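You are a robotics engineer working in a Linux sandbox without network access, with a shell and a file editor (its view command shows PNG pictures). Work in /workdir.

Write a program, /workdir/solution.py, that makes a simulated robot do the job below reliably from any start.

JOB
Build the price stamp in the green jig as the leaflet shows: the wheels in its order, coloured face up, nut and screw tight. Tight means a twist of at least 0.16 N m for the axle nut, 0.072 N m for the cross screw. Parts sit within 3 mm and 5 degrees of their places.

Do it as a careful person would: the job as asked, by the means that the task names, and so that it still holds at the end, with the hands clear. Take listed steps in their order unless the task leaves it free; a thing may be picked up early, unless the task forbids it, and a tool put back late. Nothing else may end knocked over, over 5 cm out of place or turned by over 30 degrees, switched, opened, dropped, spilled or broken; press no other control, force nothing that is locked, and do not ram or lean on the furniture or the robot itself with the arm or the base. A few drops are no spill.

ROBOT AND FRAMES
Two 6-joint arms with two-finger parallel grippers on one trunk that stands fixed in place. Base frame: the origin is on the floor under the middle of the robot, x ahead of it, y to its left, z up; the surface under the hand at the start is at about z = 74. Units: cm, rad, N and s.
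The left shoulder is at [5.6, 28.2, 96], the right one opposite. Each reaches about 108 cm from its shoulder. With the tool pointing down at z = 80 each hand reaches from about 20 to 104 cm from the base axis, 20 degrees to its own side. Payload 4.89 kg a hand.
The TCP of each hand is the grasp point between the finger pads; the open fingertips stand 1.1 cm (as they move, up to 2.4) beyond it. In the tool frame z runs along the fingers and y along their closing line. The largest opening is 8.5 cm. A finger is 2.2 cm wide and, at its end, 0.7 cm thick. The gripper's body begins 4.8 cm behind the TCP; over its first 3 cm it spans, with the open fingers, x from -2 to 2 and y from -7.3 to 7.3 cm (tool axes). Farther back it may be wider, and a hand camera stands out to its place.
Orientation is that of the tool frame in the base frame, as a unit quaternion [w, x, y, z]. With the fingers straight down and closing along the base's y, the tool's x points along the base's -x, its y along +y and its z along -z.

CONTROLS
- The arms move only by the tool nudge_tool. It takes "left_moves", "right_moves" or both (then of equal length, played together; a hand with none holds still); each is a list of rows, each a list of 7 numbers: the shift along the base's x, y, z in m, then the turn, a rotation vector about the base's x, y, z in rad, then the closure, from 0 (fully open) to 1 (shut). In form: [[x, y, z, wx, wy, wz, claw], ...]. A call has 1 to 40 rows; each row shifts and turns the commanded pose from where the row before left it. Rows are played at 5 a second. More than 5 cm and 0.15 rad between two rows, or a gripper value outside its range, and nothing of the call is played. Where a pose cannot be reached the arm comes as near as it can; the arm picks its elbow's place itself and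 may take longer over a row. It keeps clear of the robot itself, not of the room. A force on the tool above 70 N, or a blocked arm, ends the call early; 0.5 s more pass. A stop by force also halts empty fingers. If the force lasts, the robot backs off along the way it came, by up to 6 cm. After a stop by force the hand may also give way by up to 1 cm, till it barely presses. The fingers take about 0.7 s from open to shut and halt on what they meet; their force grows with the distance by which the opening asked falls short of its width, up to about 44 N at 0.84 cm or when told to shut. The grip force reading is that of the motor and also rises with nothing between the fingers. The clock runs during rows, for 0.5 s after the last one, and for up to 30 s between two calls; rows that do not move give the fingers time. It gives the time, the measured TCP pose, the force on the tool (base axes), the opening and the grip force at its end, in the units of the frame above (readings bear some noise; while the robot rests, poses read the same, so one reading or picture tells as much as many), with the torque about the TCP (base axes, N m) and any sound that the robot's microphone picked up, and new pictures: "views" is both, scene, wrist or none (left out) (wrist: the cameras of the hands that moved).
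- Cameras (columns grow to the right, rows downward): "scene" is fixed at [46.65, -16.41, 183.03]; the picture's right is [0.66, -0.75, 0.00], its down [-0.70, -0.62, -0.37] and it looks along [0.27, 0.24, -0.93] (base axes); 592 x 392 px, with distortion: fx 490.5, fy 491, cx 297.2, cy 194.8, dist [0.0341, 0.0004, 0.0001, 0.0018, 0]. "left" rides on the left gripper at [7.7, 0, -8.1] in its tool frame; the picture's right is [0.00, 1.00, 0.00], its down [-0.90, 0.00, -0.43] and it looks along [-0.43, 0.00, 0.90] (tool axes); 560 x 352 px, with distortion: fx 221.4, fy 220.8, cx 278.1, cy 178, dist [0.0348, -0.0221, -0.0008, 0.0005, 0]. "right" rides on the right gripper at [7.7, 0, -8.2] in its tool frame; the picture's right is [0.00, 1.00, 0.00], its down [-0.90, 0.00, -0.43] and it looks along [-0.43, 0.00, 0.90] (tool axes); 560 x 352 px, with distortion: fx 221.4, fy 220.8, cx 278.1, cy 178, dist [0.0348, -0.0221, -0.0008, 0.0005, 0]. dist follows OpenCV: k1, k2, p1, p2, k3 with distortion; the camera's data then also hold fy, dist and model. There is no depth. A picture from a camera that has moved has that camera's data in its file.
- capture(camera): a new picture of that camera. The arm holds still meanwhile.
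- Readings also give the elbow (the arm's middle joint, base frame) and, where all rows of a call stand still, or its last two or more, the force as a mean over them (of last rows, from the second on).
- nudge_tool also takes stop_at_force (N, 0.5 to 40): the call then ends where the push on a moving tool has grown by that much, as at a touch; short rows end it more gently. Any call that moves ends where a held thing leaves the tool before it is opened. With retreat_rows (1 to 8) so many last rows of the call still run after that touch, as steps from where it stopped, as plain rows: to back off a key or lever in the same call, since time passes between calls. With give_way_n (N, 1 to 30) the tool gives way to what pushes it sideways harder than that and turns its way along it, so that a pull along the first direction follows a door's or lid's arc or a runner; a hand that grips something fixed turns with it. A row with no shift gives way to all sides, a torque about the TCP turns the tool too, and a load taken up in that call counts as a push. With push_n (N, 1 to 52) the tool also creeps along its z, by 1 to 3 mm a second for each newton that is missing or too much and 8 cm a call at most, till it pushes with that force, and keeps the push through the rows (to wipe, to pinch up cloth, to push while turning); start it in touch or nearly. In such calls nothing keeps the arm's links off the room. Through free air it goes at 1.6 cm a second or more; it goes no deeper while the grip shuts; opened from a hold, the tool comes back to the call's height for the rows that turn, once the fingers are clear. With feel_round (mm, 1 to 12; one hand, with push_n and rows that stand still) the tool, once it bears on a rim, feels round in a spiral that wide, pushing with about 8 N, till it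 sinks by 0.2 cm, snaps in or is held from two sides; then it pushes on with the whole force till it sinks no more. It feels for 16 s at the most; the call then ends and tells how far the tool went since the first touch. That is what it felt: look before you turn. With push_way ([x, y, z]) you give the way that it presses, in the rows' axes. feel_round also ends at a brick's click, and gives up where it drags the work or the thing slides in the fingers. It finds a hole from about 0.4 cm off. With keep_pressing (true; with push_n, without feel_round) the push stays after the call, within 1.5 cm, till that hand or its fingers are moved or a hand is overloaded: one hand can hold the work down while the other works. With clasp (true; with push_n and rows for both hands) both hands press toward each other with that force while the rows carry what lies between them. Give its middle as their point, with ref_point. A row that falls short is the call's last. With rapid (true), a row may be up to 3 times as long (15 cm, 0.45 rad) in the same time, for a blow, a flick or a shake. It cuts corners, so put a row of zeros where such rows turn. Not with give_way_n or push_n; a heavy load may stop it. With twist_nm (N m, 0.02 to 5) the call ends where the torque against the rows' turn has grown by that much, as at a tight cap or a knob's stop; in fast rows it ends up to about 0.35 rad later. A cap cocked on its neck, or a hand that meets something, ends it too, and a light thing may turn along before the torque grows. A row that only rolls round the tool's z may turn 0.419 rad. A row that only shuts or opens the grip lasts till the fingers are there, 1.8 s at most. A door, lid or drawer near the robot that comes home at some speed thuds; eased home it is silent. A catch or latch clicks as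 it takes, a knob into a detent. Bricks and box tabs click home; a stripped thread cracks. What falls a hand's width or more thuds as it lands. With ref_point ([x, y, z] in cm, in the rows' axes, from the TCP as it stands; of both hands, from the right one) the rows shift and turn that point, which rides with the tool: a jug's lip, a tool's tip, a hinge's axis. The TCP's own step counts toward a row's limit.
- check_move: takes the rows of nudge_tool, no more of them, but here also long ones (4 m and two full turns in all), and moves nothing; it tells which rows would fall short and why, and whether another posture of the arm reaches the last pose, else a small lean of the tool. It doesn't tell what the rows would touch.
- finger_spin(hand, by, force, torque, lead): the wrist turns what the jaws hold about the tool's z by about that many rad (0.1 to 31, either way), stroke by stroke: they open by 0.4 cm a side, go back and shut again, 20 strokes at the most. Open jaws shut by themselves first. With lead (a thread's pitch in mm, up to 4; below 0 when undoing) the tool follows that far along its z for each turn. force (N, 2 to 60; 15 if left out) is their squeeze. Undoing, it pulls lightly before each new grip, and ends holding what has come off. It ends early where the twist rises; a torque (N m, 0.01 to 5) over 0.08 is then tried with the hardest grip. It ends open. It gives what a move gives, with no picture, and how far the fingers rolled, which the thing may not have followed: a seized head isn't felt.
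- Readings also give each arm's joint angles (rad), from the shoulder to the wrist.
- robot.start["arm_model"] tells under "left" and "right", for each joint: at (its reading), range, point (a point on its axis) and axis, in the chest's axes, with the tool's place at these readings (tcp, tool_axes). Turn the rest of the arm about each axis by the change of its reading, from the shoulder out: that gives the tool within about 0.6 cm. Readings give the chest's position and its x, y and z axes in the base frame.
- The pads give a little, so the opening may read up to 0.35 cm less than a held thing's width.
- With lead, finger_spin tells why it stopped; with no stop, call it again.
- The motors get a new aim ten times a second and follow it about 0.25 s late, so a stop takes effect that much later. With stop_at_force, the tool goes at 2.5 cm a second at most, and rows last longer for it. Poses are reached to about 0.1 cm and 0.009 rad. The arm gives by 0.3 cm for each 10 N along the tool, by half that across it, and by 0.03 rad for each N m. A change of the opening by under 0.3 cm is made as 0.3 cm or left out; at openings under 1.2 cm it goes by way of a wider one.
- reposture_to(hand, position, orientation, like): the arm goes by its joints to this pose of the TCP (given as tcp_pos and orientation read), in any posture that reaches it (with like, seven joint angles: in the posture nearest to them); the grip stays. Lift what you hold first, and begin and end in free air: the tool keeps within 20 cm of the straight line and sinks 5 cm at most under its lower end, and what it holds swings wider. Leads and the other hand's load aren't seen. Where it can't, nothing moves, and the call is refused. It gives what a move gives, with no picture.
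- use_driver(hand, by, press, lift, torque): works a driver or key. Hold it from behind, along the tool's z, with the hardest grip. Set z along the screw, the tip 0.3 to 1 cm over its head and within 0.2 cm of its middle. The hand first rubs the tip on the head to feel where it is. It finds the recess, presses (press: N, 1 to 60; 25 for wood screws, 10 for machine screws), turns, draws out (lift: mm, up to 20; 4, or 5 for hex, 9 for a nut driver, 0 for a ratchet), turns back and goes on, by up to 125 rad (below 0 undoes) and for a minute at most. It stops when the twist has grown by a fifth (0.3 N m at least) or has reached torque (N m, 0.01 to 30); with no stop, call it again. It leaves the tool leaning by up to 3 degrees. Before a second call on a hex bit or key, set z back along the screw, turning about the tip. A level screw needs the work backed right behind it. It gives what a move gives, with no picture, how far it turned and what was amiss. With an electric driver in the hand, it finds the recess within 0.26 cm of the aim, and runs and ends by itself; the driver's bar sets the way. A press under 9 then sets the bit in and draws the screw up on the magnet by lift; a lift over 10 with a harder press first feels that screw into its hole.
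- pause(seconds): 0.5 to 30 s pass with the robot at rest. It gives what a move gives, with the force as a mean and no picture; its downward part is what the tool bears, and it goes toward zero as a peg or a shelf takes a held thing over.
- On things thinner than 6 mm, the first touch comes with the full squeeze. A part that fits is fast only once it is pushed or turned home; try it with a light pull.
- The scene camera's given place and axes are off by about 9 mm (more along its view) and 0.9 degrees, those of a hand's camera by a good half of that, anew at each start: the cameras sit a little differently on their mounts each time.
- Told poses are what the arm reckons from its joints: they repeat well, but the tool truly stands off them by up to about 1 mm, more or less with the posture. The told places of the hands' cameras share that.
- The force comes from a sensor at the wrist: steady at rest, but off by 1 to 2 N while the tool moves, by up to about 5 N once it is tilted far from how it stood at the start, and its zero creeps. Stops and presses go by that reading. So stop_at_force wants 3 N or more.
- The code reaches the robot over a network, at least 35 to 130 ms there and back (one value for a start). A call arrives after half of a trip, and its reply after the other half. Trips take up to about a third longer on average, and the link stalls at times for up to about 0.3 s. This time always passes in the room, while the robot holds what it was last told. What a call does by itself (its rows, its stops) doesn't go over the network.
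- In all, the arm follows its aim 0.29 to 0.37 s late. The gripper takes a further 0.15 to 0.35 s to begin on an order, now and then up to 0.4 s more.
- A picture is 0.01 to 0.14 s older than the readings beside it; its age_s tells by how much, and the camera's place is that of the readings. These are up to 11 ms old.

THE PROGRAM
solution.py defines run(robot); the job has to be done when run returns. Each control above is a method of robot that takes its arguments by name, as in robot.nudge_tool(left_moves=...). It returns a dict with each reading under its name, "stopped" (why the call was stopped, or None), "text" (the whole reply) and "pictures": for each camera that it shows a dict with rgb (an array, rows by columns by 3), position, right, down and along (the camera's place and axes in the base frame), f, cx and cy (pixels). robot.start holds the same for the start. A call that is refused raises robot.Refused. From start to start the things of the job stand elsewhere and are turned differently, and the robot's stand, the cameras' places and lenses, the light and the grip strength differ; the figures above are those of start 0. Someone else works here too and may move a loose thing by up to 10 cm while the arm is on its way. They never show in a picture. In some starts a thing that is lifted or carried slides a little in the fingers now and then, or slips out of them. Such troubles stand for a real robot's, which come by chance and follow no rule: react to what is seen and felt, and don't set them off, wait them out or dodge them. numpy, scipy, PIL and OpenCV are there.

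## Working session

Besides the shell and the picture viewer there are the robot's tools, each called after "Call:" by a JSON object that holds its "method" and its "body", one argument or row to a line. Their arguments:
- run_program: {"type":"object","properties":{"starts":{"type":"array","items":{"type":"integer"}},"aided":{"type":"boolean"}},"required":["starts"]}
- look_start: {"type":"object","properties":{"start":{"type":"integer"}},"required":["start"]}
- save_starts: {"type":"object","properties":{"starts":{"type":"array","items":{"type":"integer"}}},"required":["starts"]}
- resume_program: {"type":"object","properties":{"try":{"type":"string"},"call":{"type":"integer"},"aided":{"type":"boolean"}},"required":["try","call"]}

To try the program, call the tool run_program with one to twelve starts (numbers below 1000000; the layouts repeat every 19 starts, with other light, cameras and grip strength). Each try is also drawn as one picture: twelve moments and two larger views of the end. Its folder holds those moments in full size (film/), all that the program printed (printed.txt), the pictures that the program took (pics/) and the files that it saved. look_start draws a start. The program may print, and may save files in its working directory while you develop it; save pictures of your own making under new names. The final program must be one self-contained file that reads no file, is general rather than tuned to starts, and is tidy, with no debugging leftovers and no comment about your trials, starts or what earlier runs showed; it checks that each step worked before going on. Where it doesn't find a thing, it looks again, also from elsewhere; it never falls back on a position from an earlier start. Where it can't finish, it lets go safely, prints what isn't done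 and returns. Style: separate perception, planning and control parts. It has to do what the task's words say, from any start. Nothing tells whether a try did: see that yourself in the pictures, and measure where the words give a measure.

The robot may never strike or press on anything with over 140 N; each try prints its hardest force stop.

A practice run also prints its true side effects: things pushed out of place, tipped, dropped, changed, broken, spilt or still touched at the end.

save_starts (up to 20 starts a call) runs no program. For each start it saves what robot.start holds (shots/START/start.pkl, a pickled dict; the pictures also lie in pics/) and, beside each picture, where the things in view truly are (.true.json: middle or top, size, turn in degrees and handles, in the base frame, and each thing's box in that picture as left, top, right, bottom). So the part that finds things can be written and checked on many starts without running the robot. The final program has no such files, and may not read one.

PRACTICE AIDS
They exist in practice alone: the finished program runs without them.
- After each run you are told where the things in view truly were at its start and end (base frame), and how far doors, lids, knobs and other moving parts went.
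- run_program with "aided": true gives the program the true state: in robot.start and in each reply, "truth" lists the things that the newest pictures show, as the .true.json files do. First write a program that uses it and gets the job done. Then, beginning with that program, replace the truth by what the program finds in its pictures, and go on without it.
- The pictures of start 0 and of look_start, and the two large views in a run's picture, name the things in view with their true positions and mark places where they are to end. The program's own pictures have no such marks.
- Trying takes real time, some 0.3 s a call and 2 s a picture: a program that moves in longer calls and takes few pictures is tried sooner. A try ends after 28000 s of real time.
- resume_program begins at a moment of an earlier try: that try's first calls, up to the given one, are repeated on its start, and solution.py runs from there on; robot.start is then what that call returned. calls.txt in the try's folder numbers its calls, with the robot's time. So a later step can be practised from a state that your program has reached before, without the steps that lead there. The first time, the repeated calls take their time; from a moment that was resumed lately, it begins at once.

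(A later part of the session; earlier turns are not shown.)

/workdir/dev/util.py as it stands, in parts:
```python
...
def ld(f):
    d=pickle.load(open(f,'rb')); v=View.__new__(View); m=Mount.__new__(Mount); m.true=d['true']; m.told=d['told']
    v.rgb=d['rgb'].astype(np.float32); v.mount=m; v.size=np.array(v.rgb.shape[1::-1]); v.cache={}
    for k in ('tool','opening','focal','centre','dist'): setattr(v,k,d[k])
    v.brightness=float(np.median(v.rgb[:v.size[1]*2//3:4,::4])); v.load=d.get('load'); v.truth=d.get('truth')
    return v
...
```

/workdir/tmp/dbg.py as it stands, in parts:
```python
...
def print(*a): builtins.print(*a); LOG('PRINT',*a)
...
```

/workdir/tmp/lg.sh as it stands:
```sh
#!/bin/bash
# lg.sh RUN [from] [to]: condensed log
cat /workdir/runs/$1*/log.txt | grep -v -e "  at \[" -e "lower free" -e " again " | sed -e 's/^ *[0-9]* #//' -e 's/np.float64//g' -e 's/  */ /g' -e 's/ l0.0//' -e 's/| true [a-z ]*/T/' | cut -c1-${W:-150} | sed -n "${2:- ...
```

```bash
cd /workdir; cat dev/p3_models.py; cat dev/p5z_parts.py
```

```text
# ======================================================================================
# Perception: the things' models. Origins lie at the bottom, on the axis of the axle where
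# a part has one, and x runs from the axle toward the handle.
# ======================================================================================

TABLE = 74.0
TRAY_FLOOR, PEG_TOP = 0.5, 1.3
JIG_TOP = 0.95
PLATE = 0.38
AXLE = 8.5
BLOCK_X, BLOCK = 4.3, 6.15
WHEEL, SPACER, COVER, NUT = 0.9, 0.4, 0.38, 1.4
COVER_SEAT = 6.6
SCREW, SHANK = 1.78, 1.42
PAN_HEAD = [(SHANK, 0.45), (SHANK + 0.2, 0.45), (SHANK + 0.31, 0.39), (SCREW, 0.28)]
SCREW_AT_REST = pose((0, 0, 0.33), rot(EY * rad(80))) @ pose((0, 0, -SCREW / 2))
DRIVER_SHAFT = [(0, 0.05), (0.43, 0.26), (4.27, 0.26)]
DRIVER_HANDLE = [(4.27, 1.16), (4.5, 1.42), (5.37, 1.32), (6.32, 1.67),
                 (7.83, 1.75), (8.55, 1.78), (9.07, 1.38), (9.38, 0.77)]
DRIVER_AT_REST = pose((0, 0, 1.23), rot(EY * rad(84.5))) @ pose((0, 0, -4.75))
ALONG_X = np.array([[0.0, 1, 0], [0, 0, 1], [1, 0, 0]]).T
SHEET = pose((0, 0, 0.45), rot(EX * rad(60)))
WHEEL_ICONS = [(11.0, 26.3), (19.1, 26.3), (-13.2, 17.45), (-5.1, 17.45), (2.95, 17.45)]
KNOB = [(1.6, 0.9), (2.4, 0.68), (3.4, 0.56), (4.6, 0.93), (5.8, 1.36), (6.8, 1.35), (7.6, 1.11), (7.9, 0.6)]

# Attitudes in which a fall may leave a part
UPSET_LEAN = rad(40)
UPRIGHT, UPSIDE_DOWN = np.eye(3), rot(EX * math.pi)
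ON_RIM, ON_BACK = rot(EY * rad(90)), rot(EY * rad(-90))
ON_SIDE = {side: rot(EX * rad(90 * side)) for side in (1, -1)}
ON_EDGE_AND_AXLE = {side: rot(EX * rad(97.5 * side)) for side in (1, -1)}
ON_KNOB = rot(EY * rad(17.7))
ON_HEAD = rot(EY * rad(100))
UNDERSIDE = pose(rotation=UPSIDE_DOWN)

JIG_SHAPE = Shape(
    [prism(rectangle(-4, 14, -4.2, 4.2), 0, JIG_TOP), prism(rectangle(9.35, 10.27, -1.18, 1.18), JIG_TOP, 2.95)],
    [marking(rectangle(-2.45, 7.06, -2.45, 2.45), 1.18), marking(tongue(1.595, 6.2), 1.18)]
    + [marking(circle(0.39, x, y, 12), 0.93) for x in (-3.17, 13.24) for y in (-3.32, 3.32)])
AXLE_SHAPE = Shape(
    [prism(tongue(1.5, 6.1), 0, PLATE), *turned([(PLATE, 0.4), (AXLE - 0.2, 0.4), (AXLE, 0.3)])]
    + [prism(circle(0.25, x, 0, 12), PLATE, 1.2) for x in (3.5, 5.1)])
BLOCK_SHAPE = Shape(
    [prism(rectangle(-1.6, 1.6, -1.3, 1.3), 0, BLOCK), *turned(KNOB, pose((0, 0, 3.08), ALONG_X))],
    [marking(circle(0.24, sides=12), BLOCK)])
WHEEL_SHAPE = Shape([prism(circle(2.06, sides=10) @ rot(EZ * math.pi / 2)[:2, :2], 0, WHEEL)],
                    [marking(circle(radius), z, frame=side)
                     for radius in (1.73, 0.46) for z, side in ((WHEEL, np.eye(4)), (0, UNDERSIDE))])
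SPACER_SHAPE = Shape([prism(circle(1.3, sides=36), 0, SPACER)], [marking(circle(0.45), SPACER)])
COVER_SHAPE = Shape([prism(tongue(1.5, 6.1), 0, COVER)],
                    [marking(circle(0.44), COVER), marking(circle(0.29, BLOCK_X, 0, 16), COVER)])
NUT_SHAPE = Shape([prism(circle(1.37, sides=36), 0.4, NUT), prism(circle(0.7), 0, 0.4, rims=(True, False))],
                  [marking(circle(0.45), NUT), marking(circle(0.45), 0, frame=UNDERSIDE)])
SCREW_SHAPE, LYING_SCREW_SHAPE = (
    Shape(turned([(0, 0.2), (SHANK, 0.2)], frame, spacing=0.08) + turned(PAN_HEAD, frame, spacing=0.08, rims=(0,)),
          [marking(circle(0.27), SCREW, 0.08, frame)]) for frame in (np.eye(4), SCREW_AT_REST))
DRIVER_SHAPE, LYING_DRIVER_SHAPE = (
    Shape(turned(DRIVER_SHAFT, frame, spacing=0.1)
          + turned(DRIVER_HANDLE, frame, rounded_square(2.5) * (0.95, 1), rims=(2, 5)))
    for frame in (np.eye(4), DRIVER_AT_REST))
LEAFLET_SHAPE = Shape([Solid(*(apply(SHEET, at_height(rectangle(-21, 21, 0, 30), z)) for z in (-0.05, 0)),
                             spacing=0.6)])
EASEL_SHAPE = Shape([Solid(at_height(rectangle(-21, 21, 0, 19.5), 0), at_height(rectangle(-21, 21, 14.9, 15.2), 26.5),
                           spacing=2)])


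def fingertip(opening):
    """How far the fingertips stand beyond the TCP; the fingers swing on links."""
    return math.sqrt(5.75 ** 2 - (opening / 2 - 0.57) ** 2) - 3.33


@functools.lru_cache(maxsize=256)
def hand_shape(opening):
    """The pads, links and palm in the tool frame."""
    half, tip = opening / 2, fingertip(opening)
    solids = [prism(rectangle(-3.1, 3.1, -3.8, 3.8), -14, -6.4)]
    for side in (-1, 1):
        def ring(width, inner, outer, z):
            return at_height(rectangle(-width, width, *sorted((side * inner, side * outer))), z)
        solids += [Solid(ring(1.1, half, half + 0.75, tip - 3.75), ring(1.1, half, half + 0.7, tip)),
                   Solid(ring(0.75, half + 0.5, half + 1.6, tip - 4.4), ring(0.75, half + 0.5, half + 1.2, tip - 0.5)),
                   Solid(ring(1.95, 0.7, 7.0, -8.0), ring(1.95, half + 0.1, half + 3.0, tip - 4.4))]
    return Shape(solids)


# ======================================================================================
# Perception: the loose parts
# ======================================================================================

class Kind:
    """A kind of part: its model, how it may lie, and how it shows in pictures."""
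    floors = (0.0, TRAY_FLOOR)
    at_rest, anchor = np.eye(4), np.zeros(3)
    spread = (0.5, 0.5, 0.5, 0, 0, 0.2)
    reach, distance, least_support = 0.8, 22.0, 0.55
    measures = (shift_scores,)
    upright = None  # for a thing that lies but is used standing: its standing model, in its lying frame

    def __init__(self, name, shape, upsets=()):
        self.name, self.shape = name, shape
        self.upset = Upset(self, upsets) if upsets else None

    def sightings(self, view, blockers):
        """Scored rough poses of the anchor of what might be such a part."""
        raise NotImplementedError

    def seed(self, frame):
        return level_pose((*apply(frame, self.anchor)[:2], TABLE + self.floors[0]), yaw_of(frame))

    def rests(self, seed):
        """The poses worth trying for a rough one."""
        return [stepped(seed, [0, 0, 0, 0, 0, turn]) for turn in (-0.1, 0, 0.1)]

    def floors_at(self, views, seed, blockers):
        """The heights over the table on which the part may rest there."""
        return self.floors

    def likeness(self, views, frame, blockers):
        """How well the colours suit the part, from 0 to 1."""
        return 1.0

    def upset_likeness(self, views, frame, blockers):
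        """The same for any attitude."""
        return self.likeness(views, frame, blockers)

    def refit(self, views, frame, blockers, spread=None):
        body = fit(views, self.shape, frame, spread or self.spread, blockers=blockers)
        body.support *= self.likeness(views, body.frame, blockers) * (body.points[:, 2].min() > TABLE - 0.8)
        return body

    def examine(self, views, seed, blockers):
        """The part's best fit near a rough pose; its support tells whether it is there."""
        heights = np.array(self.floors_at(views, seed, blockers)) - self.floors[0]
        shifts = shift_grid(self.reach, self.reach / 4, heights)
        guesses = best_guesses(views, self.shape, self.rests(seed), shifts, 2, blockers, measures=self.measures)
        return max((self.refit(views, guess, blockers) for guess in guesses), key=lambda body: body.support)

    def grounded(self, views, frame, blockers):
        """The fit with the part on the nearest of its floors, unless it clearly lies on something else."""
        gap = min((TABLE + floor - frame[2, 3] for floor in self.floors), key=abs)
        if abs(gap) > 0.3:
            return self.refit(views, frame, blockers)
        return self.refit(views, shifted(frame, EZ * gap), blockers, (0.5, 0.5, 0, 0, 0, 0.2))

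    def still_at(self, view, part, blockers):
        """Whether a later view shows the part where it was found."""
        again = fit([view], part.shape, part.frame, (0.1, 0.1, 0.02, 0, 0, 0.02), blockers=blockers)
        return again.support > 0.35 and norm(again.middle - part.middle) < 0.35


class Upset(Kind):
    """A kind of part as it lies when a fall has left it in a wrong attitude."""
    spread = (0.5, 0.5, 0.5, 0.15, 0.15, 0.15)

    def __init__(self, kind, attitudes):
        super().__init__(kind.name, kind.shape)
        self.likeness, self.reach, self.measures = kind.upset_likeness, kind.reach, kind.measures
        self.anchor = kind.anchor if kind.anchor.any() else Body(kind.shape, np.eye(4)).middle
        self.lies = [shifted(lie, apply(lie, self.anchor) * (-1, -1, 0)) for lie in map(kind.shape.on_floor, attitudes)]

    @staticmethod
    def turned_round(lie, place):
        return [level_pose((*place[:2], TABLE), turn) @ lie for turn in np.radians(np.arange(0, 360, 10))]

    def sightings(self, view, blockers):
        """Its outline is tried in every pose all over the middle of the picture."""
        seen, shifts = [], shift_grid(4.8, 0.4)
        for tile in shift_grid(9.6, 9.6) + view.on_plane(view.centre, TABLE):
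            scores = np.max([shift_scores(view, self.shape, frame, shifts, all_but_jig(blockers), 1.6)
                             for lie in self.lies for frame in self.turned_round(lie, tile)], 0)
            peaks = (scores >= ndimage.maximum_filter(scores.reshape(25, 25), 7).ravel()) & (scores > 0.2)
            seen += [(score, pose(tile + shift)) for score, shift in zip(scores[peaks], shifts[peaks])]
        return seen

    def examine(self, views, seed, blockers):
        shifts, guesses = shift_grid(self.reach, self.reach / 4, self.floors), []
        for lie in self.lies:
            frames = self.turned_round(lie, seed[:3, 3])
            guesses += best_guesses(views, self.shape, frames, shifts, 3, blockers, measures=self.measures)
        return max((self.refit(views, guess, blockers) for guess in guesses), key=lambda body: body.support)

    def grounded(self, views, frame, blockers):
        return self.refit(views, frame, blockers)


def colours_at(views, points, blockers):
    """The colours that the views show at the points, and how bright these are for their pictures."""
    found = [sample(view.rgb, view.project(points))[in_sight(view, points, blockers)] for view in views]
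    return np.vstack(found), np.concatenate([rgb.max(1) / view.brightness for rgb, view in zip(found, views)])


def all_but_jig(blockers):
    """Coloured parts can be made out even where they lie on the jig."""
    return [body for body in blockers if body.shape is not JIG_SHAPE]


def mean_or_zero(values):
    return float(np.mean(values)) if len(values) else 0.0


class Plate(Kind):
    """A bare metal part, known by its outline alone."""
    least_support = 0.68

    def __init__(self, name, shape, floors, upsets=()):
        super().__init__(name, shape, upsets)
        self.floors = floors

    def sightings(self, view, blockers):
        plan = Plan(view, TABLE + self.floors[0] + PLATE, 0.28, blockers)
        return [(score, shifted(frame, -EZ * PLATE))
                for score, frame in plan.outlines(self.shape, PLATE, 0.2, np.radians(np.arange(0, 360, 7.5)))]

    def upset_likeness(self, views, frame, blockers):
        rgb, _ = colours_at(views, apply(frame, np.linspace(0, AXLE, 18)[:, None] * EZ), blockers)
        return mean_or_zero(to_hsv(rgb)[1] < 0.22)


class Disc(Kind):
    """A round part with a face of one colour."""

    def __init__(self, name, shape, tint, radius, upsets=()):
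        super().__init__(name, shape, upsets)
        self.tint, self.radius, self.height = tint, radius, shape.corners[:, 2].max()

    def match(self, rgb, brightness):
        return tinted(rgb, self.tint) * (np.clip(5 * (brightness - 0.7), 0, 1) if self.tint == "red" else 1)

    def sightings(self, view, blockers):
        plan = Plan(view, TABLE + self.floors[0] + self.height, 0.2, all_but_jig(blockers))
        match = self.match(plan.rgb, plan.rgb.max(2) / view.brightness)
        seen = plan.patches(match, lambda x, y: np.hypot(x, y) - self.radius, self.radius, 0.3)
        return [(score, shifted(frame, -EZ * self.height)) for score, frame in seen]

    def rests(self, seed):
        return [stepped(seed, [0, 0, 0, 0, 0, turn]) for turn in (0, 0.2, 0.4)]

    def face_and_ground(self, views, frame, blockers):
        """The colours on a ring on the face, and on one round the part."""
        return [colours_at(views, apply(frame, at_height(circle(radius), z)), blockers)
                for radius, z in ((self.radius / 2 + 0.25, self.height), (self.radius + 0.8, self.height / 2))]

    def likeness(self, views, frame, blockers):
        face, ground = (mean_or_zero(self.match(*colours)) for colours in self.face_and_ground(views, frame, blockers))
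        return float(np.clip(1.4 * (face - ground), 0, 1))

    def match_side(self, rgb, is_face):
        return tinted(rgb, self.tint)

    def upset_likeness(self, views, frame, blockers):
        shares, weights = [0.0], [1e-6]
        for view in views:
            facing = unit(apply(inverse(frame), view.eye))[2]
            ring = at_height(circle(self.radius / 2 + 0.25), self.height * (facing > 0))
            rgb, _ = colours_at([view], apply(frame, ring), blockers)
            if len(rgb):
                shares.append(np.mean(self.match_side(rgb, facing > 0)))
                weights.append(facing ** 2)
        return min(1.0, 1.4 * np.average(shares, weights=weights))


class Wheel(Disc):
    """Only its face is coloured; its back is grey."""

    def match_side(self, rgb, is_face):
        return tinted(rgb, self.tint) if is_face else to_hsv(rgb)[1] < 0.22


class Spacer(Disc):
    """A white ring, brighter than all round it."""
    floors = (PEG_TOP, TRAY_FLOOR, 0.0)

    def match(self, rgb, brightness):
        return np.clip(4 * (brightness - 1.05), 0, 1) * (to_hsv(rgb)[1] < 0.2)

    def likeness(self, views, frame, blockers):
        shares = []
        for view in views:
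            face, ground = self.face_and_ground([view], frame, blockers)
            if len(face[1]) and len(ground[1]):
                darker = np.mean(ground[1] < 0.92 * np.median(face[1]))
                shares.append(min(1.0, 1.3 * np.mean(self.match(*face))) * min(1.0, 1.1 * darker) ** 2)
        return mean_or_zero(shares)


class HandleBlock(Kind):
    """The block rests on its edge and its knob, or flat where something props the knob."""
    at_rest = pose((0, 0, 0.49), ON_KNOB)
    spread = (0.5, 0.5, 0.5, 0.05, 0.15, 0.15)
    floors = (0.0,)
    reach, anchor = 1.2, np.array([5.6, 0, 3.08])

    @staticmethod
    def match(rgb, brightness):
        return tinted(rgb, "maroon") * np.clip(5 * (1.25 - brightness), 0, 1)

    def sightings(self, view, blockers):
        plan = Plan(view, TABLE + 2.0, 0.3, all_but_jig(blockers))
        match = self.match(plan.rgb, plan.rgb.max(2) / view.brightness)
        return plan.patches(match, lambda x, y: 1.3 * (np.hypot(x / 2.2, y / 1.3) - 1), 3.0, 0.35,
                            np.radians(np.arange(0, 180, 15)))

    def rests(self, seed):
        frames = []
        for turn, lean in itertools.product(range(0, 360, 12), (6, 17)):
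            axes = seed[:3, :3] @ rot(EZ * rad(turn)) @ rot(EY * rad(lean))
            frames.append(pose((*(seed[:3, 3] - axes @ self.anchor)[:2], TABLE + 1.6 * math.sin(rad(lean))), axes))
        return frames

    def likeness(self, views, frame, blockers):
        knob = apply(frame, shift_grid(0.6, 0.3) + self.anchor + (0.6, 0, 0))
        maroon = min(1.0, 1.5 * mean_or_zero(self.match(*colours_at(views, knob, blockers))))
        return maroon * (1 - 0.25 * self.reversal(views, frame, blockers))

    @staticmethod
    def reversal(views, frame, blockers):
        """How clearly the ends are swapped, from 0 to 1: the top has one hole, and the bottom has two."""
        signs = []
        for view, (z, outward) in itertools.product(views, ((BLOCK, 1), (0.0, -1))):
            spots = apply(frame, shift_grid(0.2, 0.1) + np.array([(x, 0, z) for x in (0, -0.8, 0.8)])[:, None])
            facing = outward * unit(view.eye - spots[0, 0]) @ frame[:3, 2]
            if facing > 0.3 and in_sight(view, spots[:, 0], blockers).all():
                middle, *sides = np.log(sample(view.rgb, view.project(spots)).mean(2).min(1) + 10)
                signs.append(outward * (middle - max(sides)))
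        return float(np.clip(5 * mean_or_zero(signs), 0, 1))

    def grounded(self, views, frame, blockers):
        return self.refit(views, frame, blockers)


class Screw(Kind):
    """The screw lies on its head's rim and its tip, a small grey speck on a plain ground."""
    reach, distance, least_support = 0.6, 17.5, 0.45
    measures = (shift_scores, detail_scores)
    upright = Body(SCREW_SHAPE, SCREW_AT_REST)

    def sightings(self, view, blockers):
        plan = Plan(view, TABLE + 0.55, 0.12, blockers)
        smooth = cv2.GaussianBlur(plan.rgb, (0, 0), 1.0)
        shade = np.log(smooth.mean(2) + 10)
        rods = [np.uint8((abs(y) < 0.07) & (abs(x) < 1.6))
                for x, y in (plan.cells(1.6, yaw) for yaw in np.radians(np.arange(0, 180, 15)))]
        # Whatever a rod longer than the screw fits into is ground, rim or tool.
        floor = np.max([cv2.morphologyEx(shade, cv2.MORPH_OPEN, rod) for rod in rods], 0)
        ceiling = np.min([cv2.morphologyEx(shade, cv2.MORPH_CLOSE, rod) for rod in rods], 0)
        match = np.where(coloured(smooth, 2), 0, np.minimum(ceiling - floor, 0.3))
        near_colour = cv2.GaussianBlur(np.float32(coloured(smooth, 2)), (0, 0), 4)
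        seen = plan.patches(match * (1 - near_colour) ** 4, lambda x, y: np.hypot(x, y) - 0.8, 0.8, 0.03)
        return [(score, shifted(frame, -EZ * 0.55)) for score, frame in seen]

    def rests(self, seed):
        return [level_pose((*seed[:2, 3], TABLE), turn) for turn in np.radians(np.arange(0, 360, 15))]

    def floors_at(self, views, seed, blockers):
        """It is too small to tell its height by, but a tray's floor is greener than the table."""
        rgb, _ = colours_at(views, apply(seed, at_height(circle(1.4), 0)), blockers)
        pale = np.log(rgb[to_hsv(rgb)[1] < 0.25] + 5)
        if len(pale) < 8:
            return self.floors
        return (TRAY_FLOOR,) if np.median(pale @ (-0.5, 1, -0.5)) > 0.025 else (0.0,)

    @staticmethod
    def glint(view, frame):
        """How much the brightest speck on the head stands out."""
        rgb = sample(view.rgb, view.project(apply(frame, shift_grid(1.2, 0.06) + (0.65, 0, 0.6)))).reshape(41, 41, 3)
        fine, coarse = (cv2.GaussianBlur(np.log(rgb.mean(2) + 10), (0, 0), blur) for blur in (1.1, 3.7))
        return np.where(coloured(cv2.GaussianBlur(rgb, (0, 0), 1.3), 2), 0, fine - coarse)[14:27, 14:27].max()

    def likeness(self, views, frame, blockers):
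        """Bare steel with a glint on its head, and nothing but evenly shaded ground or wood close round it."""
        oval = circle(1.0) * (1.45, 1.0)
        around = apply(frame, at_height(oval, 0.33))
        along = apply(frame @ SCREW_AT_REST, np.outer(np.linspace(0.2, SCREW - 0.1, 9), EZ))
        shares = []
        for view in views:
            rgb, (steel, body) = sample(view.rgb, view.project(around)), colours_at([view], along, blockers)
            ground = in_sight(view, around, blockers) & (to_hsv(rgb)[1] < 0.22)
            if ground.sum() > 8 and len(body):
                shade, slope = np.log(rgb[ground].max(1) + 10), at_height(oval[ground], 1)
                plain = np.mean(abs(slope @ np.linalg.lstsq(slope, shade, rcond=None)[0] - shade) < 0.18)
                bare = np.mean((to_hsv(steel)[1] < 0.2) & (steel.max(1) > 0.3 * np.exp(np.median(shade))))
                shares.append(plain ** 3 * bare * min(1.0, self.glint(view, frame) / 0.25))
        return min(1.0, 1.15 * mean_or_zero(shares))

    def upset_likeness(self, views, frame, blockers):
        steel, _ = colours_at(views, Body(self.shape, frame).points[::4], blockers)
        covered = np.mean([detail_scores(view, self.shape, frame, np.zeros((1, 3)), blockers) for view in views])
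        return mean_or_zero(to_hsv(steel)[1] < 0.2) * min(1.0, 1.3 * covered)

    def refit(self, views, frame, blockers, spread=None):
        """Its edges are too faint to pull on, so the best pose close by is searched for."""
        turns = [stepped(frame, [0, 0, 0, 0, 0, turn]) for turn in (-0.14, -0.07, 0, 0.07, 0.14)]
        frame = best_guesses(views, self.shape, turns, shift_grid(0.16, 0.04), 1, blockers, measures=self.measures)[0]
        body = fit(views, self.shape, frame, (0,) * 6, blockers=blockers, reaches=(1.5,))
        covered = np.mean([detail_scores(view, self.shape, frame, np.zeros((1, 3)), blockers) for view in views])
        body.support = (body.support + covered) / 2 * self.likeness(views, frame, blockers)
        return body

    def still_at(self, view, part, blockers):
        return super().still_at(view, part, blockers) or self.refit([view], part.frame, blockers).support > 0.35


class Screwdriver(Kind):
    """A stubby driver whose black handle has a red neck and a red end."""
    spread = (0.5, 0.5, 0.3, 0, 0.03, 0.15)
    reach, distance, least_support = 1.2, 24.0, 0.5
    anchor = np.array([2.0, 0, 1.6])
    upright = Body(DRIVER_SHAPE, DRIVER_AT_REST)

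    def sightings(self, view, blockers):
        plan = Plan(view, TABLE + 2.4, 0.3, all_but_jig(blockers))
        red, black = tinted(plan.rgb, "red"), np.clip(4 - 5 * plan.rgb.max(2) / view.brightness, 0, 1)
        both = np.minimum(*(cv2.blur(np.float32(match), (21, 21)) for match in (red, black * (1 - red)))) > 0.04
        return plan.patches(np.maximum(red, black) * both, lambda x, y: np.maximum(abs(x) - 2.4, abs(y) - 1.6),
                            3.0, 0.35, np.radians(np.arange(0, 180, 15)))

    def rests(self, seed):
        return [level_pose((*seed[:2, 3], TABLE), yaw_of(seed) + turn) @ pose((-self.anchor[0], 0, 0))
                for turn in np.radians(np.arange(0, 360, 12))]

    def likeness(self, views, frame, blockers):
        (neck, _), (_, grip) = (colours_at(views, apply(frame, shift_grid(0.3, 0.15) + (x, 0, z)), blockers)
                                for x, z in ((0.0, 2.65), (2.2, 3.3)))
        return min(1.0, 1.5 * mean_or_zero(tinted(neck, "red")), 1.5 * mean_or_zero(grip < 0.8))


AXLE_PLATE = Plate("axle plate", AXLE_SHAPE, (0.0, TRAY_FLOOR), [*ON_EDGE_AND_AXLE.values()])
HANDLE_BLOCK = HandleBlock("handle block", BLOCK_SHAPE, [*ON_SIDE.values(), ON_KNOB @ UPSIDE_DOWN, ON_BACK])
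WHEELS = {tint: Wheel(f"{tint} wheel", WHEEL_SHAPE, tint, 1.73, [UPSIDE_DOWN, ON_RIM]) for tint in WHEEL_TINTS}
SPACER_RING = Spacer("spacer", SPACER_SHAPE, None, 1.3)
COVER_PLATE = Plate("cover plate", COVER_SHAPE, (PEG_TOP, TRAY_FLOOR, 0.0))
AXLE_NUT = Disc("axle nut", NUT_SHAPE, "brass", 1.4, [UPSIDE_DOWN, ON_RIM])
CROSS_SCREW = Screw("cross screw", LYING_SCREW_SHAPE, [ON_HEAD])
SCREWDRIVER = Screwdriver("screwdriver", LYING_DRIVER_SHAPE)


def confirmed(sightings):
    """The sightings, each with the scores of the best others at its place added."""
    scores = np.array([score for score, _ in sightings])
    places = np.array([frame[:2, 3] for _, frame in sightings])
    return [(score + np.sort(scores[np.linalg.norm(places - frame[:2, 3], axis=1) < 0.9])[-4:].sum(), frame)
            for score, frame in sightings]


def candidates(kind, views, blockers, within, count=12):
    """Fits at the places within the work area where the views suggest such a part, the likeliest first."""
    seen = [(score, frame) for view in views for score, frame in kind.sightings(view, blockers) if within(frame[:3, 3])]
    bodies = []
    for seed in strongest(confirmed(seen), count):
        showing = [view for view in views if in_sight(view, seed[None, :3, 3], blockers)[0]]
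        nearest = sorted(showing, key=lambda view: norm(view.eye - seed[:3, 3]))[:3]
        if nearest:
            bodies.append(kind.examine(nearest, seed, blockers))
    return sorted(bodies, key=lambda body: -body.support)


def best_fit(kinds, views, frame, blockers):
    """The best fit near a pose, among the ways in which a part may lie."""
    fits = (kind.grounded(views, kind.examine(views, kind.seed(frame), blockers).frame, blockers) for kind in kinds)
    return max(fits, key=lambda body: body.support)


def refit_held(view, load):
    """The held part's pose in the tool frame; it may have slid or swung between the pads."""
    if load.shape in (SCREW_SHAPE, LYING_SCREW_SHAPE):
        slides = np.array([(x, y, 0) for x in np.arange(-0.6, 0.62, 0.04) for y in np.arange(-0.12, 0.14, 0.04)])
        guess = best_guesses([view], load.shape, [view.tool @ load.frame], slides @ view.tool[:3, :3].T)[0]
        seen = fit([view], load.shape, inverse(view.tool) @ guess, (0.05, 0.05, 0, 0, 0, 0), held=True,
                   reaches=(1.5,) * 3)
        if load.shape is LYING_SCREW_SHAPE:
            # With its head toward the camera, this picture is no surer than those before the pick.
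            seen.frame = (seen.frame + load.frame) / 2
        return seen
    steady = fit([view], load.shape, load.frame, (0.2, 0.2, 0.01, 0.01, 0.01, 0.03), held=True)
    if steady.support > 0.58:
        return steady
    pads = pose((0, 0, fingertip(view.opening) - 0.4))
    swung = [view.tool @ stepped(pads, [0, 0, 0, 0, angle, 0]) @ inverse(pads) @ load.frame
             for angle in np.radians(np.arange(-24, 25, 6))]
    slides = np.array([(x, 0, z) for x in np.arange(-0.9, 1, 0.15) for z in np.arange(-0.3, 1.3, 0.15)])
    guesses = best_guesses([view], load.shape, swung, slides @ view.tool[:3, :3].T, 2)
    free = max((fit([view], load.shape, inverse(view.tool) @ guess, (0.2, 0.2, 0.2, 0.08, 0.08, 0.05), held=True)
                for guess in guesses), key=lambda body: body.support)
    between_pads = free.points[:, 2].min() < fingertip(view.opening) - 0.1
    return free if between_pads and free.support > steady.support + 0.1 else steady


def refit_placed(views, part, rise, blockers):
    """The pose of a part that was let go; it may have caught up to that far above its place, and lean."""
    spread = (0.2, 0.2, 0.2, 0.03, 0.03, 0.1)
    placed = fit(views, part.shape, part.frame, spread, blockers=blockers)
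    if placed.support > 0.8:
        return placed
    frames = [stepped(part.frame, [0, 0, 0, x, y, 0]) for x in (-0.12, -0.06, 0, 0.06, 0.12) for y in (-0.06, 0, 0.06)]
    guesses = best_guesses(views, part.shape, frames, shift_grid(0.4, 0.2, np.arange(0, rise + 0.3, 0.2)), 3, blockers)
    caught = max((fit(views, part.shape, guess, spread, blockers=blockers) for guess in guesses),
                 key=lambda body: body.support)
    return caught if caught.support > placed.support + 0.05 else placed


def clutter_points(near_views, far_views, middle, blockers, reach=7.5, pitch=0.3):
    """Points over the table that look coloured or black in all near views and in most far ones."""
    points = shift_grid(reach, pitch, np.arange(0.6, 4.1, 1.3 * pitch)) + (*middle[:2], TABLE)
    hits, misses = np.zeros((2, len(points)))
    for view, weight in [*((view, 9) for view in near_views), *((view, 1) for view in far_views)]:
        if "solid" not in view.cache:
            _, saturation, value = to_hsv(cv2.GaussianBlur(view.rgb, (0, 0), 0.7))
            solid = (saturation * value / (value + 6) > 0.23) | (value < 0.33 * view.brightness)
            view.cache["solid"] = np.float32(solid)
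        shown = in_sight(view, view.eye + 3 * (points - view.eye), blockers)
        solid = sample(view.cache["solid"], view.project(points)) > 0.3
        hits, misses = hits + (shown & solid), misses + weight * (shown & ~solid)
        points, hits, misses = (values[misses < 3] for values in (points, hits, misses))
        if not len(points):
            break
    return points[(hits >= 2) & (hits > 3 * misses)]
```

```bash
cd /workdir; cat tmp/v.py; cat dev/util.py; ls runs/041_start81 | head -30; ls runs/041_start76 | grep -v pkl
```

```text
# v.py RUN n n n ... : grid of the saved views -> tmp/a.png
exec(open('/workdir/dev/util.py').read())
d=glob.glob('/workdir/runs/%s*'%sys.argv[1])[0]
ims=[np.ascontiguousarray(ld(d+'/w%04d.pkl'%int(n)).rgb[::-1,::-1]) for n in sys.argv[2:]]
grid(ims,min(len(ims),2 if len(ims)<5 else 3),'/workdir/tmp/a.png')
import pickle,glob,sys,os,json
_src=''.join(open(f).read() for f in sorted(glob.glob('/workdir/dev/p[0-9]*_*.py')))
open('/workdir/tmp/_all.py','w').write(_src)
exec(compile(_src,'/workdir/tmp/_all.py','exec'))
np.set_printoptions(precision=3,suppress=True,linewidth=170)
def qpose(r,h):
    q=r[h+'_orientation']; return pose(r[h+'_tcp_pos'],Rotation.from_quat([q[1],q[2],q[3],q[0]]).as_matrix())
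def mounts(start):
    s=pickle.load(open(f'/workdir/shots/{start}/start.pkl','rb'))
    return {h:Mount(qpose(s,h),s['pictures'][h]) for h in ('left','right')}
def load(f,m,h=None):
    d=pickle.load(open(f,'rb')); L=d['last']
    h=h or min(('left','right'),key=lambda h:norm(np.array(L[h+'_tcp_pos'])-d['position']))
    return View(d,m,L[h+'_tcp_pos'],L[h+'_opening'])
def grid(ims,cols,out):
    H=max(i.shape[0] for i in ims);W=max(i.shape[1] for i in ims)
    ims=[np.clip(i,0,255).astype(np.uint8) for i in ims]
    ims=[np.dstack([i]*3) if i.ndim==2 else i for i in ims]
    ims=[cv2.copyMakeBorder(i,0,H-i.shape[0],0,W-i.shape[1],0) for i in ims]
    while len(ims)%cols: ims.append(ims[0]*0)
    cv2.imwrite(out,np.vstack([np.hstack(ims[i:i+cols]) for i in range(0,len(ims),cols)])[:,:,::-1])
def ortho(v,F,xr,yr,res,ticks=True):
    "plane z=0 of frame F; x to the right, y up"
    xs=np.arange(xr[0],xr[1],res); ys=np.arange(yr[1],yr[0],-res)
    X,Y=np.meshgrid(xs,ys)
    im=sample(v.rgb,v.project(apply(F,np.stack([X,Y,0*X],-1))),cv2.INTER_CUBIC)
    return im
def overlay(v,bodies,size=440,held=False,pad=10,gain=1.0,half=None):
    uvs=[]
    for b in bodies:
        F=v.tool@b.frame if held else b.frame
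        p,_=seen_outline(v,b.shape,F); uvs.append(v.project(apply(F,p)))
    uv=np.vstack(uvs)
    if len(uv)==0: uv=v.project(apply(F,b.shape.corners))
    c=(uv.min(0)+uv.max(0))/2; h=half or (uv.max(0)-uv.min(0)).max()/2+pad; k=size/2/h
    im=cv2.warpAffine(v.rgb*gain,np.array([[k,0,size/2-k*c[0]],[0,k,size/2-k*c[1]]]),(size,size),flags=cv2.INTER_CUBIC)
    im=np.clip(im,0,255).astype(np.uint8)
    for p in (uv-c)*k+size/2: cv2.circle(im,tuple(np.round(p).astype(int).tolist()),1,(255,0,255),-1)
    return np.ascontiguousarray(im[::-1,::-1])
def show(F): return '%s yaw %.2f lean %.2f'%(F[:3,3],np.degrees(yaw_of(F)),np.degrees(lean_of(F)))
def ld(f):
    d=pickle.load(open(f,'rb')); v=View.__new__(View); m=Mount.__new__(Mount); m.true=d['true']; m.told=d['told']
    v.rgb=d['rgb'].astype(np.float32); v.mount=m; v.size=np.array(v.rgb.shape[1::-1]); v.cache={}
    for k in ('tool','opening','focal','centre','dist'): setattr(v,k,d[k])
    v.brightness=float(np.median(v.rgb[:v.size[1]*2//3:4,::4])); v.load=d.get('load'); v.truth=d.get('truth')
    return v
def run_views(folder,tag='',ms=None):
    s=pickle.load(open(folder+'/start.pkl','rb'))
    ms=ms or {h:Mount(qpose(s,h),s['pictures'][h]) for h in ('left','right')}
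    out=[]
    for f in sorted(glob.glob(folder+'/v[0-9]*_%s*.pkl'%tag)):
        d=pickle.load(open(f,'rb')); h=d['hand']; L=d['last']
        v=View(d,ms[h],L[h+'_tcp_pos'],L[h+'_opening']); v.hand=h; v.truth=d.get('truth') or []; v.tag=os.path.basename(f)[5:-4]; v.file=f; out.append(v)
    return out,ms,s
def folder_of(S): return glob.glob('/workdir/runs/01[45]_start%d'%S)[0]
def truth_of(S):
    seen={}
    for f in sorted(glob.glob(f'/workdir/shots/{S}/pics/*.true.json')):
        for t in json.load(open(f))['things']: seen[(t['name'],tuple(t['centre']))]=t
    return list(seen.values())
def calibrated(S):
    vs,ms,s=run_views(folder_of(S)); c=pickle.load(open('/workdir/tmp/cal.pkl','rb'))[S]
    for h in ms: ms[h].true=c[h][0]
    return vs,c['left'][1],s
calls.txt
ck0078.pkl
ck0110.pkl
ck0137.pkl
ck0185.pkl
ck0219.pkl
ck0247.pkl
ck0272.pkl
ck0355.pkl
ck0401.pkl
ck0438.pkl
ck0469.pkl
ck0522.pkl
ck0566.pkl
ck0674.pkl
ck0747.pkl
film
film.png
log.txt
pics
printed.txt
solution.py
w0003.pkl
w0005.pkl
w0008.pkl
w0010.pkl
w0012.pkl
w0014.pkl
w0016.pkl
w0018.pkl
calls.txt
film
film.png
log.txt
pics
printed.txt
solution.py
```

```bash
cd /workdir; export OMP_NUM_THREADS=1 OPENBLAS_NUM_THREADS=1; python tmp/v.py 041_start81 752 754 838 840; W=170 tmp/lg.sh 041_start76 | tail -45
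```

```text
536 check [79.73 8.49 81.96] y-30.8 l0.4 off [-0.05 -0.05 -0.03] s0.97 [534, 536] T[79.8, 8.5, 82.7] y4.0 l0
536 STEP cross screw 
561 survey (93, (0, 0)) [538, 540, 542, 544, 546, 548, 551, 553, 555, 557, 559, 561]
561 leads cross screw Screw 12 [([79.0, -8.0], 0.79), ([72.0, -31.0], 0.21), ([73.0, -29.0], 0.19), ([71.0, -25.0], 0.18)] 22s
566 seen cross screw 1 [78.71 -8.46 74. ] y176.0 z [-0. 0. 1.] s0.47 [563, 566] T[78.6, -8.4, 74.3] y-65.0 l80
566 grasp right [78.74 -8.01 76.41] h86 t0 w 1.81 STAGE leeway 0.29 2935 1.7s
573 lower touch [78.68 -8.01 76.35] over last -0.06 op 2.88
574 shut right 1.83 gf 42.7
575 lay at [63.11 4.72 76.42] h30 t0 0.7s
578 lower touch [63.18 4.71 76.44] over last 0.02 op 1.83
588 seen cross screw 1 [62.79 4.35 74. ] y117.0 z [-0. 0. 1.] s0.74 [585, 588] T[62.8, 4.5, 74.3] y-119.0 l80
588 grasp right [63.19 3.56 76.41] h-63 t0 w 0.4 direct leeway 6.26 0 0.1s
598 lower touch [63.17 3.54 76.41] over last 0.00 op 1.44
599 shut right 0.39 gf 38.8
602 held 602 [ 0.03 -0. -0. ] [0. 0. 0.] s0.67
611 shut left 0.87 gf 42.9
619 held 619 [ 0. 0.06 -0. ] [-0. -0. -0.] s0.65
619 stamp [-0.13 0.19 0. ] s0.90
619 goal [79.88 4.18 84.8 ] h3 t0 seat [79.89 4.25 81.13] y92.8
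627 spin 7.871 9 [79.81, 4.23, 84.33] [-0.8, -0.4, 1.5] [0.04, -0.11, -0.01] op 1.44
628 STOP finger_spin the twist at the wrist rose to the torque asked for
628 spin 1.065 2 [79.8, 4.23, 84.32] [-0.5, -0.7, 1.1] [0.06, -0.08, -0.01] op 1.44
630 STEP screwdriver 
630 leads screwdriver Screwdriver 12 [([72.0, -28.0], 0.76), ([80.0, 11.0], 0.37), ([82.0, -2.0], 0.01), ([72.0, -26.0], 0.0)] 21s
637 seen screwdriver 1 [ 72.26 -27.52 74.5 ] y88.7 l0.2 z [0. 0. 1.] s0.88 [635, 637] T[72.3, -27.5, 76.1] y-90.0 l0
637 grasp right [ 72.25 -27.86 77.3 ] h-91 t0 w 2.95 direct leeway 1.17 352 0.1s
645 shut right 2.91 gf 42.9
648 held 648 [-0.01 -0.02 0. ] [0.43 0.52 0.18] s0.70
657 shut left 3.12 gf 42.3
664 held 664 [ 0.01 0.09 -0. ] [-0.65 0.32 -2.36] s0.80
664 stamp [-0.16 0.23 -0. ] s0.89
664 goal [79.63 4.29 91.49] h1 t0 seat [79.73 4.29 82.91] y93.9
668 driver [79.75, 4.4, 91.25] [-0.5, -0.3, 0.4] [0.04, -0.06, -0.04] op 3.12 turned: 15.603
671 held 671 [-0.03 0.05 -0. ] [-0.43 -0.17 -1.39] s0.86
671 stamp [-0.06 0.24 -0. ] s0.81
671 goal [79.62 4.32 91.49] h-0 t1 seat [79.73 4.3 82.91] y94.0
676 STOP use_driver the twist has grown
676 driver [79.71, 4.36, 90.65] [-0.8, 0.0, 2.6] [-0.02, -0.02, -0.04] op 3.12 turned: 12.113 / stopped: the twist has grown
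679 held 679 [-0.01 -0.06 0. ] [ 0.45 -0.04 -0.33] s0.81
688 shut right 2.85 gf 42.9
693 held 693 [-0.15 -0.01 -0. ] [ 0.44 -1.26 -0.66] s0.88
697 lower touch [ 72.29 -27.66 77.26] over last 0.05 op 2.85
705 check [79.79 4.15 75.41] y-89.6 l0.1 off [0.04 0.02 0.06] s0.86 [703, 705] T[79.8, 1.1, 78.5] y-90.0 l0
705 cover [79.76 8.41 81.62] y-90.6 l1.0 s0.92 T[79.8, 6.2, 81.8] y-91.0 l0
705 PRINT The stamp is built.
```

View /workdir/tmp/a.png

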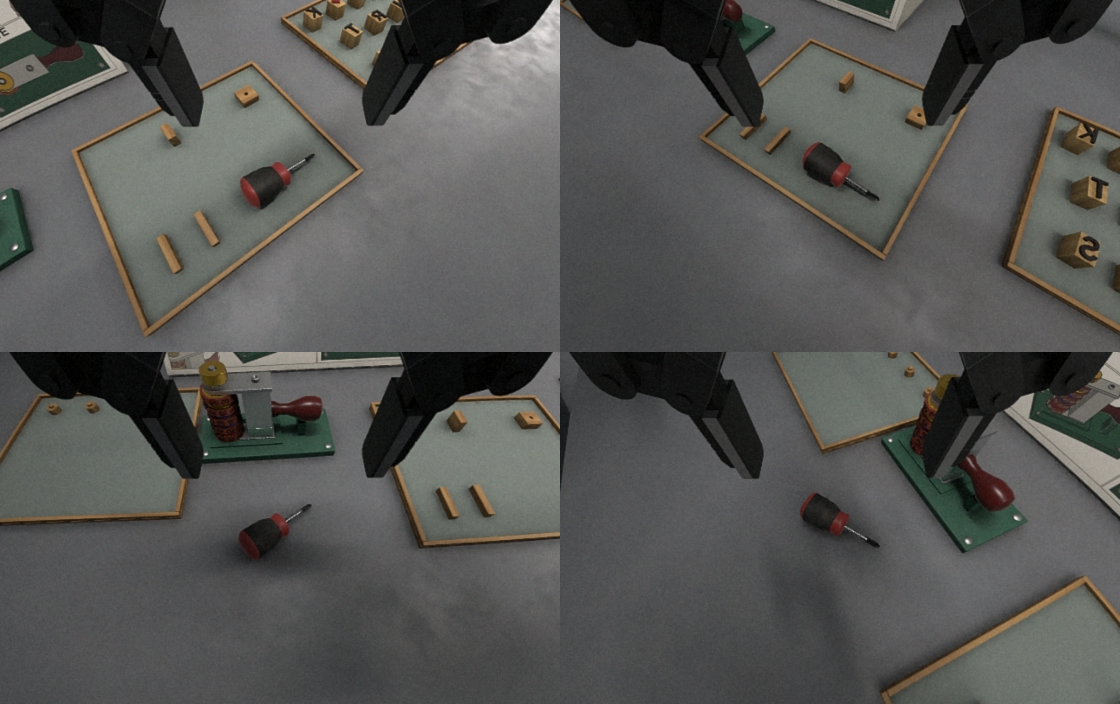

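View /workdir/runs/041_start76/film.png

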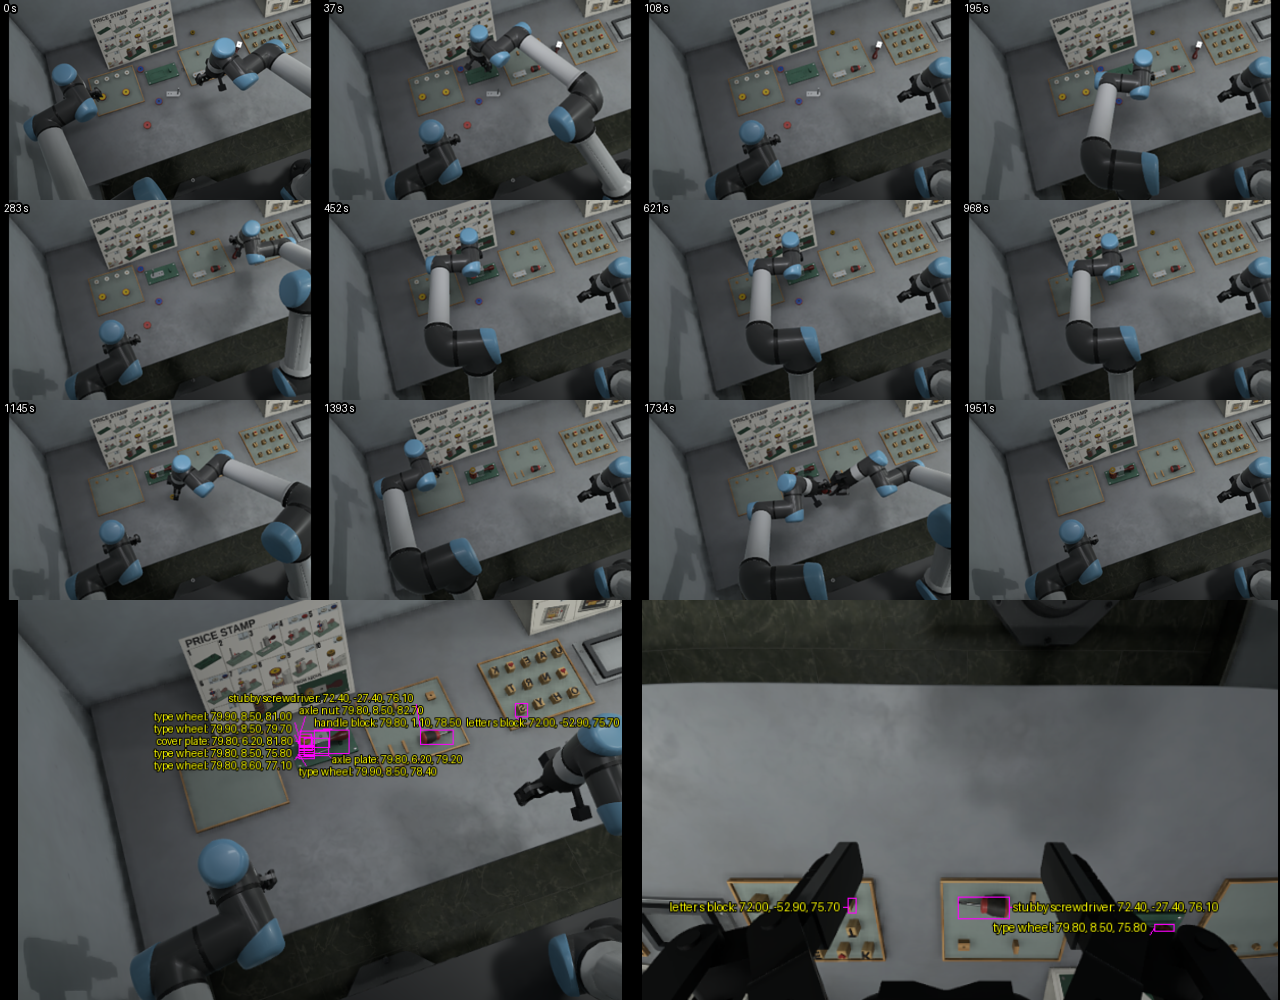

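```bash
cd /workdir; export OMP_NUM_THREADS=1 OPENBLAS_NUM_THREADS=1; cat > tmp/t80.py <<'E'
exec(open('/workdir/dev/util.py').read())
for run,ns in (('041_start76',(703,705)),('041_start81',(752,754,838,840,856,858))):
    for n in ns:
        v=ld(f'/workdir/runs/{run}/w{n:04d}.pkl')
        print(run,n,[t for t in v.truth if 'screw' in t['name']])
E
python tmp/t80.py; python tmp/v.py 041_start76 703 705
```

```text
041_start76 703 [{'name': 'cross screw', 'centre': [79.8, 4.3, 81.5], 'size': [0.9, 0.9, 1.8], 'yaw': -130.0, 'tilt': 0, 'foot_top_z': [80.6, 82.4]}]
041_start76 705 [{'name': 'cross screw', 'centre': [79.8, 4.3, 81.5], 'size': [0.9, 0.9, 1.8], 'yaw': -130.0, 'tilt': 0, 'foot_top_z': [80.6, 82.4]}]
041_start81 752 [{'name': 'cross screw', 'centre': [69.8, 4.1, 81.5], 'size': [0.9, 0.9, 1.8], 'yaw': -98.0, 'tilt': 0, 'foot_top_z': [80.6, 82.4]}, {'name': 'stubby screwdriver', 'centre': [56.5, -30.3, 76.1], 'size': [9.5, 3.6, 3.3], 'yaw': -90.0, 'tilt': 0, 'foot_top_z': [74.5, 77.8], 'handles': [[56.5, -27.7, 76.1]]}]
041_start81 754 [{'name': 'cross screw', 'centre': [69.8, 4.1, 81.5], 'size': [0.9, 0.9, 1.8], 'yaw': -98.0, 'tilt': 0, 'foot_top_z': [80.6, 82.4]}, {'name': 'stubby screwdriver', 'centre': [56.5, -30.3, 76.1], 'size': [9.5, 3.6, 3.3], 'yaw': -90.0, 'tilt': 0, 'foot_top_z': [74.5, 77.8], 'handles': [[56.5, -27.7, 76.1]]}]
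041_start81 838 [{'name': 'cross screw', 'centre': [69.8, 4.1, 81.5], 'size': [0.9, 0.9, 1.8], 'yaw': -98.0, 'tilt': 0, 'foot_top_z': [80.6, 82.4]}, {'name': 'stubby screwdriver', 'centre': [55.3, 2.9, 75.4], 'size': [9.5, 3.6, 3.3], 'yaw': -48.0, 'tilt': 78, 'foot_top_z': [72.8, 78.1], 'handles': [[53.5, 4.8, 75.7]]}]
041_start81 840 [{'name': 'stubby screwdriver', 'centre': [55.3, 2.9, 75.4], 'size': [9.5, 3.6, 3.3], 'yaw': -48.0, 'tilt': 78, 'foot_top_z': [72.8, 78.1], 'handles': [[53.5, 4.8, 75.7]]}]
041_start81 856 [{'name': 'cross screw', 'centre': [69.8, 4.1, 81.5], 'size': [0.9, 0.9, 1.8], 'yaw': -98.0, 'tilt': 0, 'foot_top_z': [80.6, 82.4]}, {'name': 'stubby screwdriver', 'centre': [55.3, 2.9, 75.4], 'size': [9.5, 3.6, 3.3], 'yaw': -48.0, 'tilt': 78, 'foot_top_z': [72.8, 78.1], 'handles': [[53.6, 4.8, 75.7]]}]
041_start81 858 [{'name': 'stubby screwdriver', 'centre': [55.3, 2.9, 75.4], 'size': [9.5, 3.6, 3.3], 'yaw': -48.0, 'tilt': 78, 'foot_top_z': [72.8, 78.1], 'handles': [[53.6, 4.8, 75.7]]}]
```

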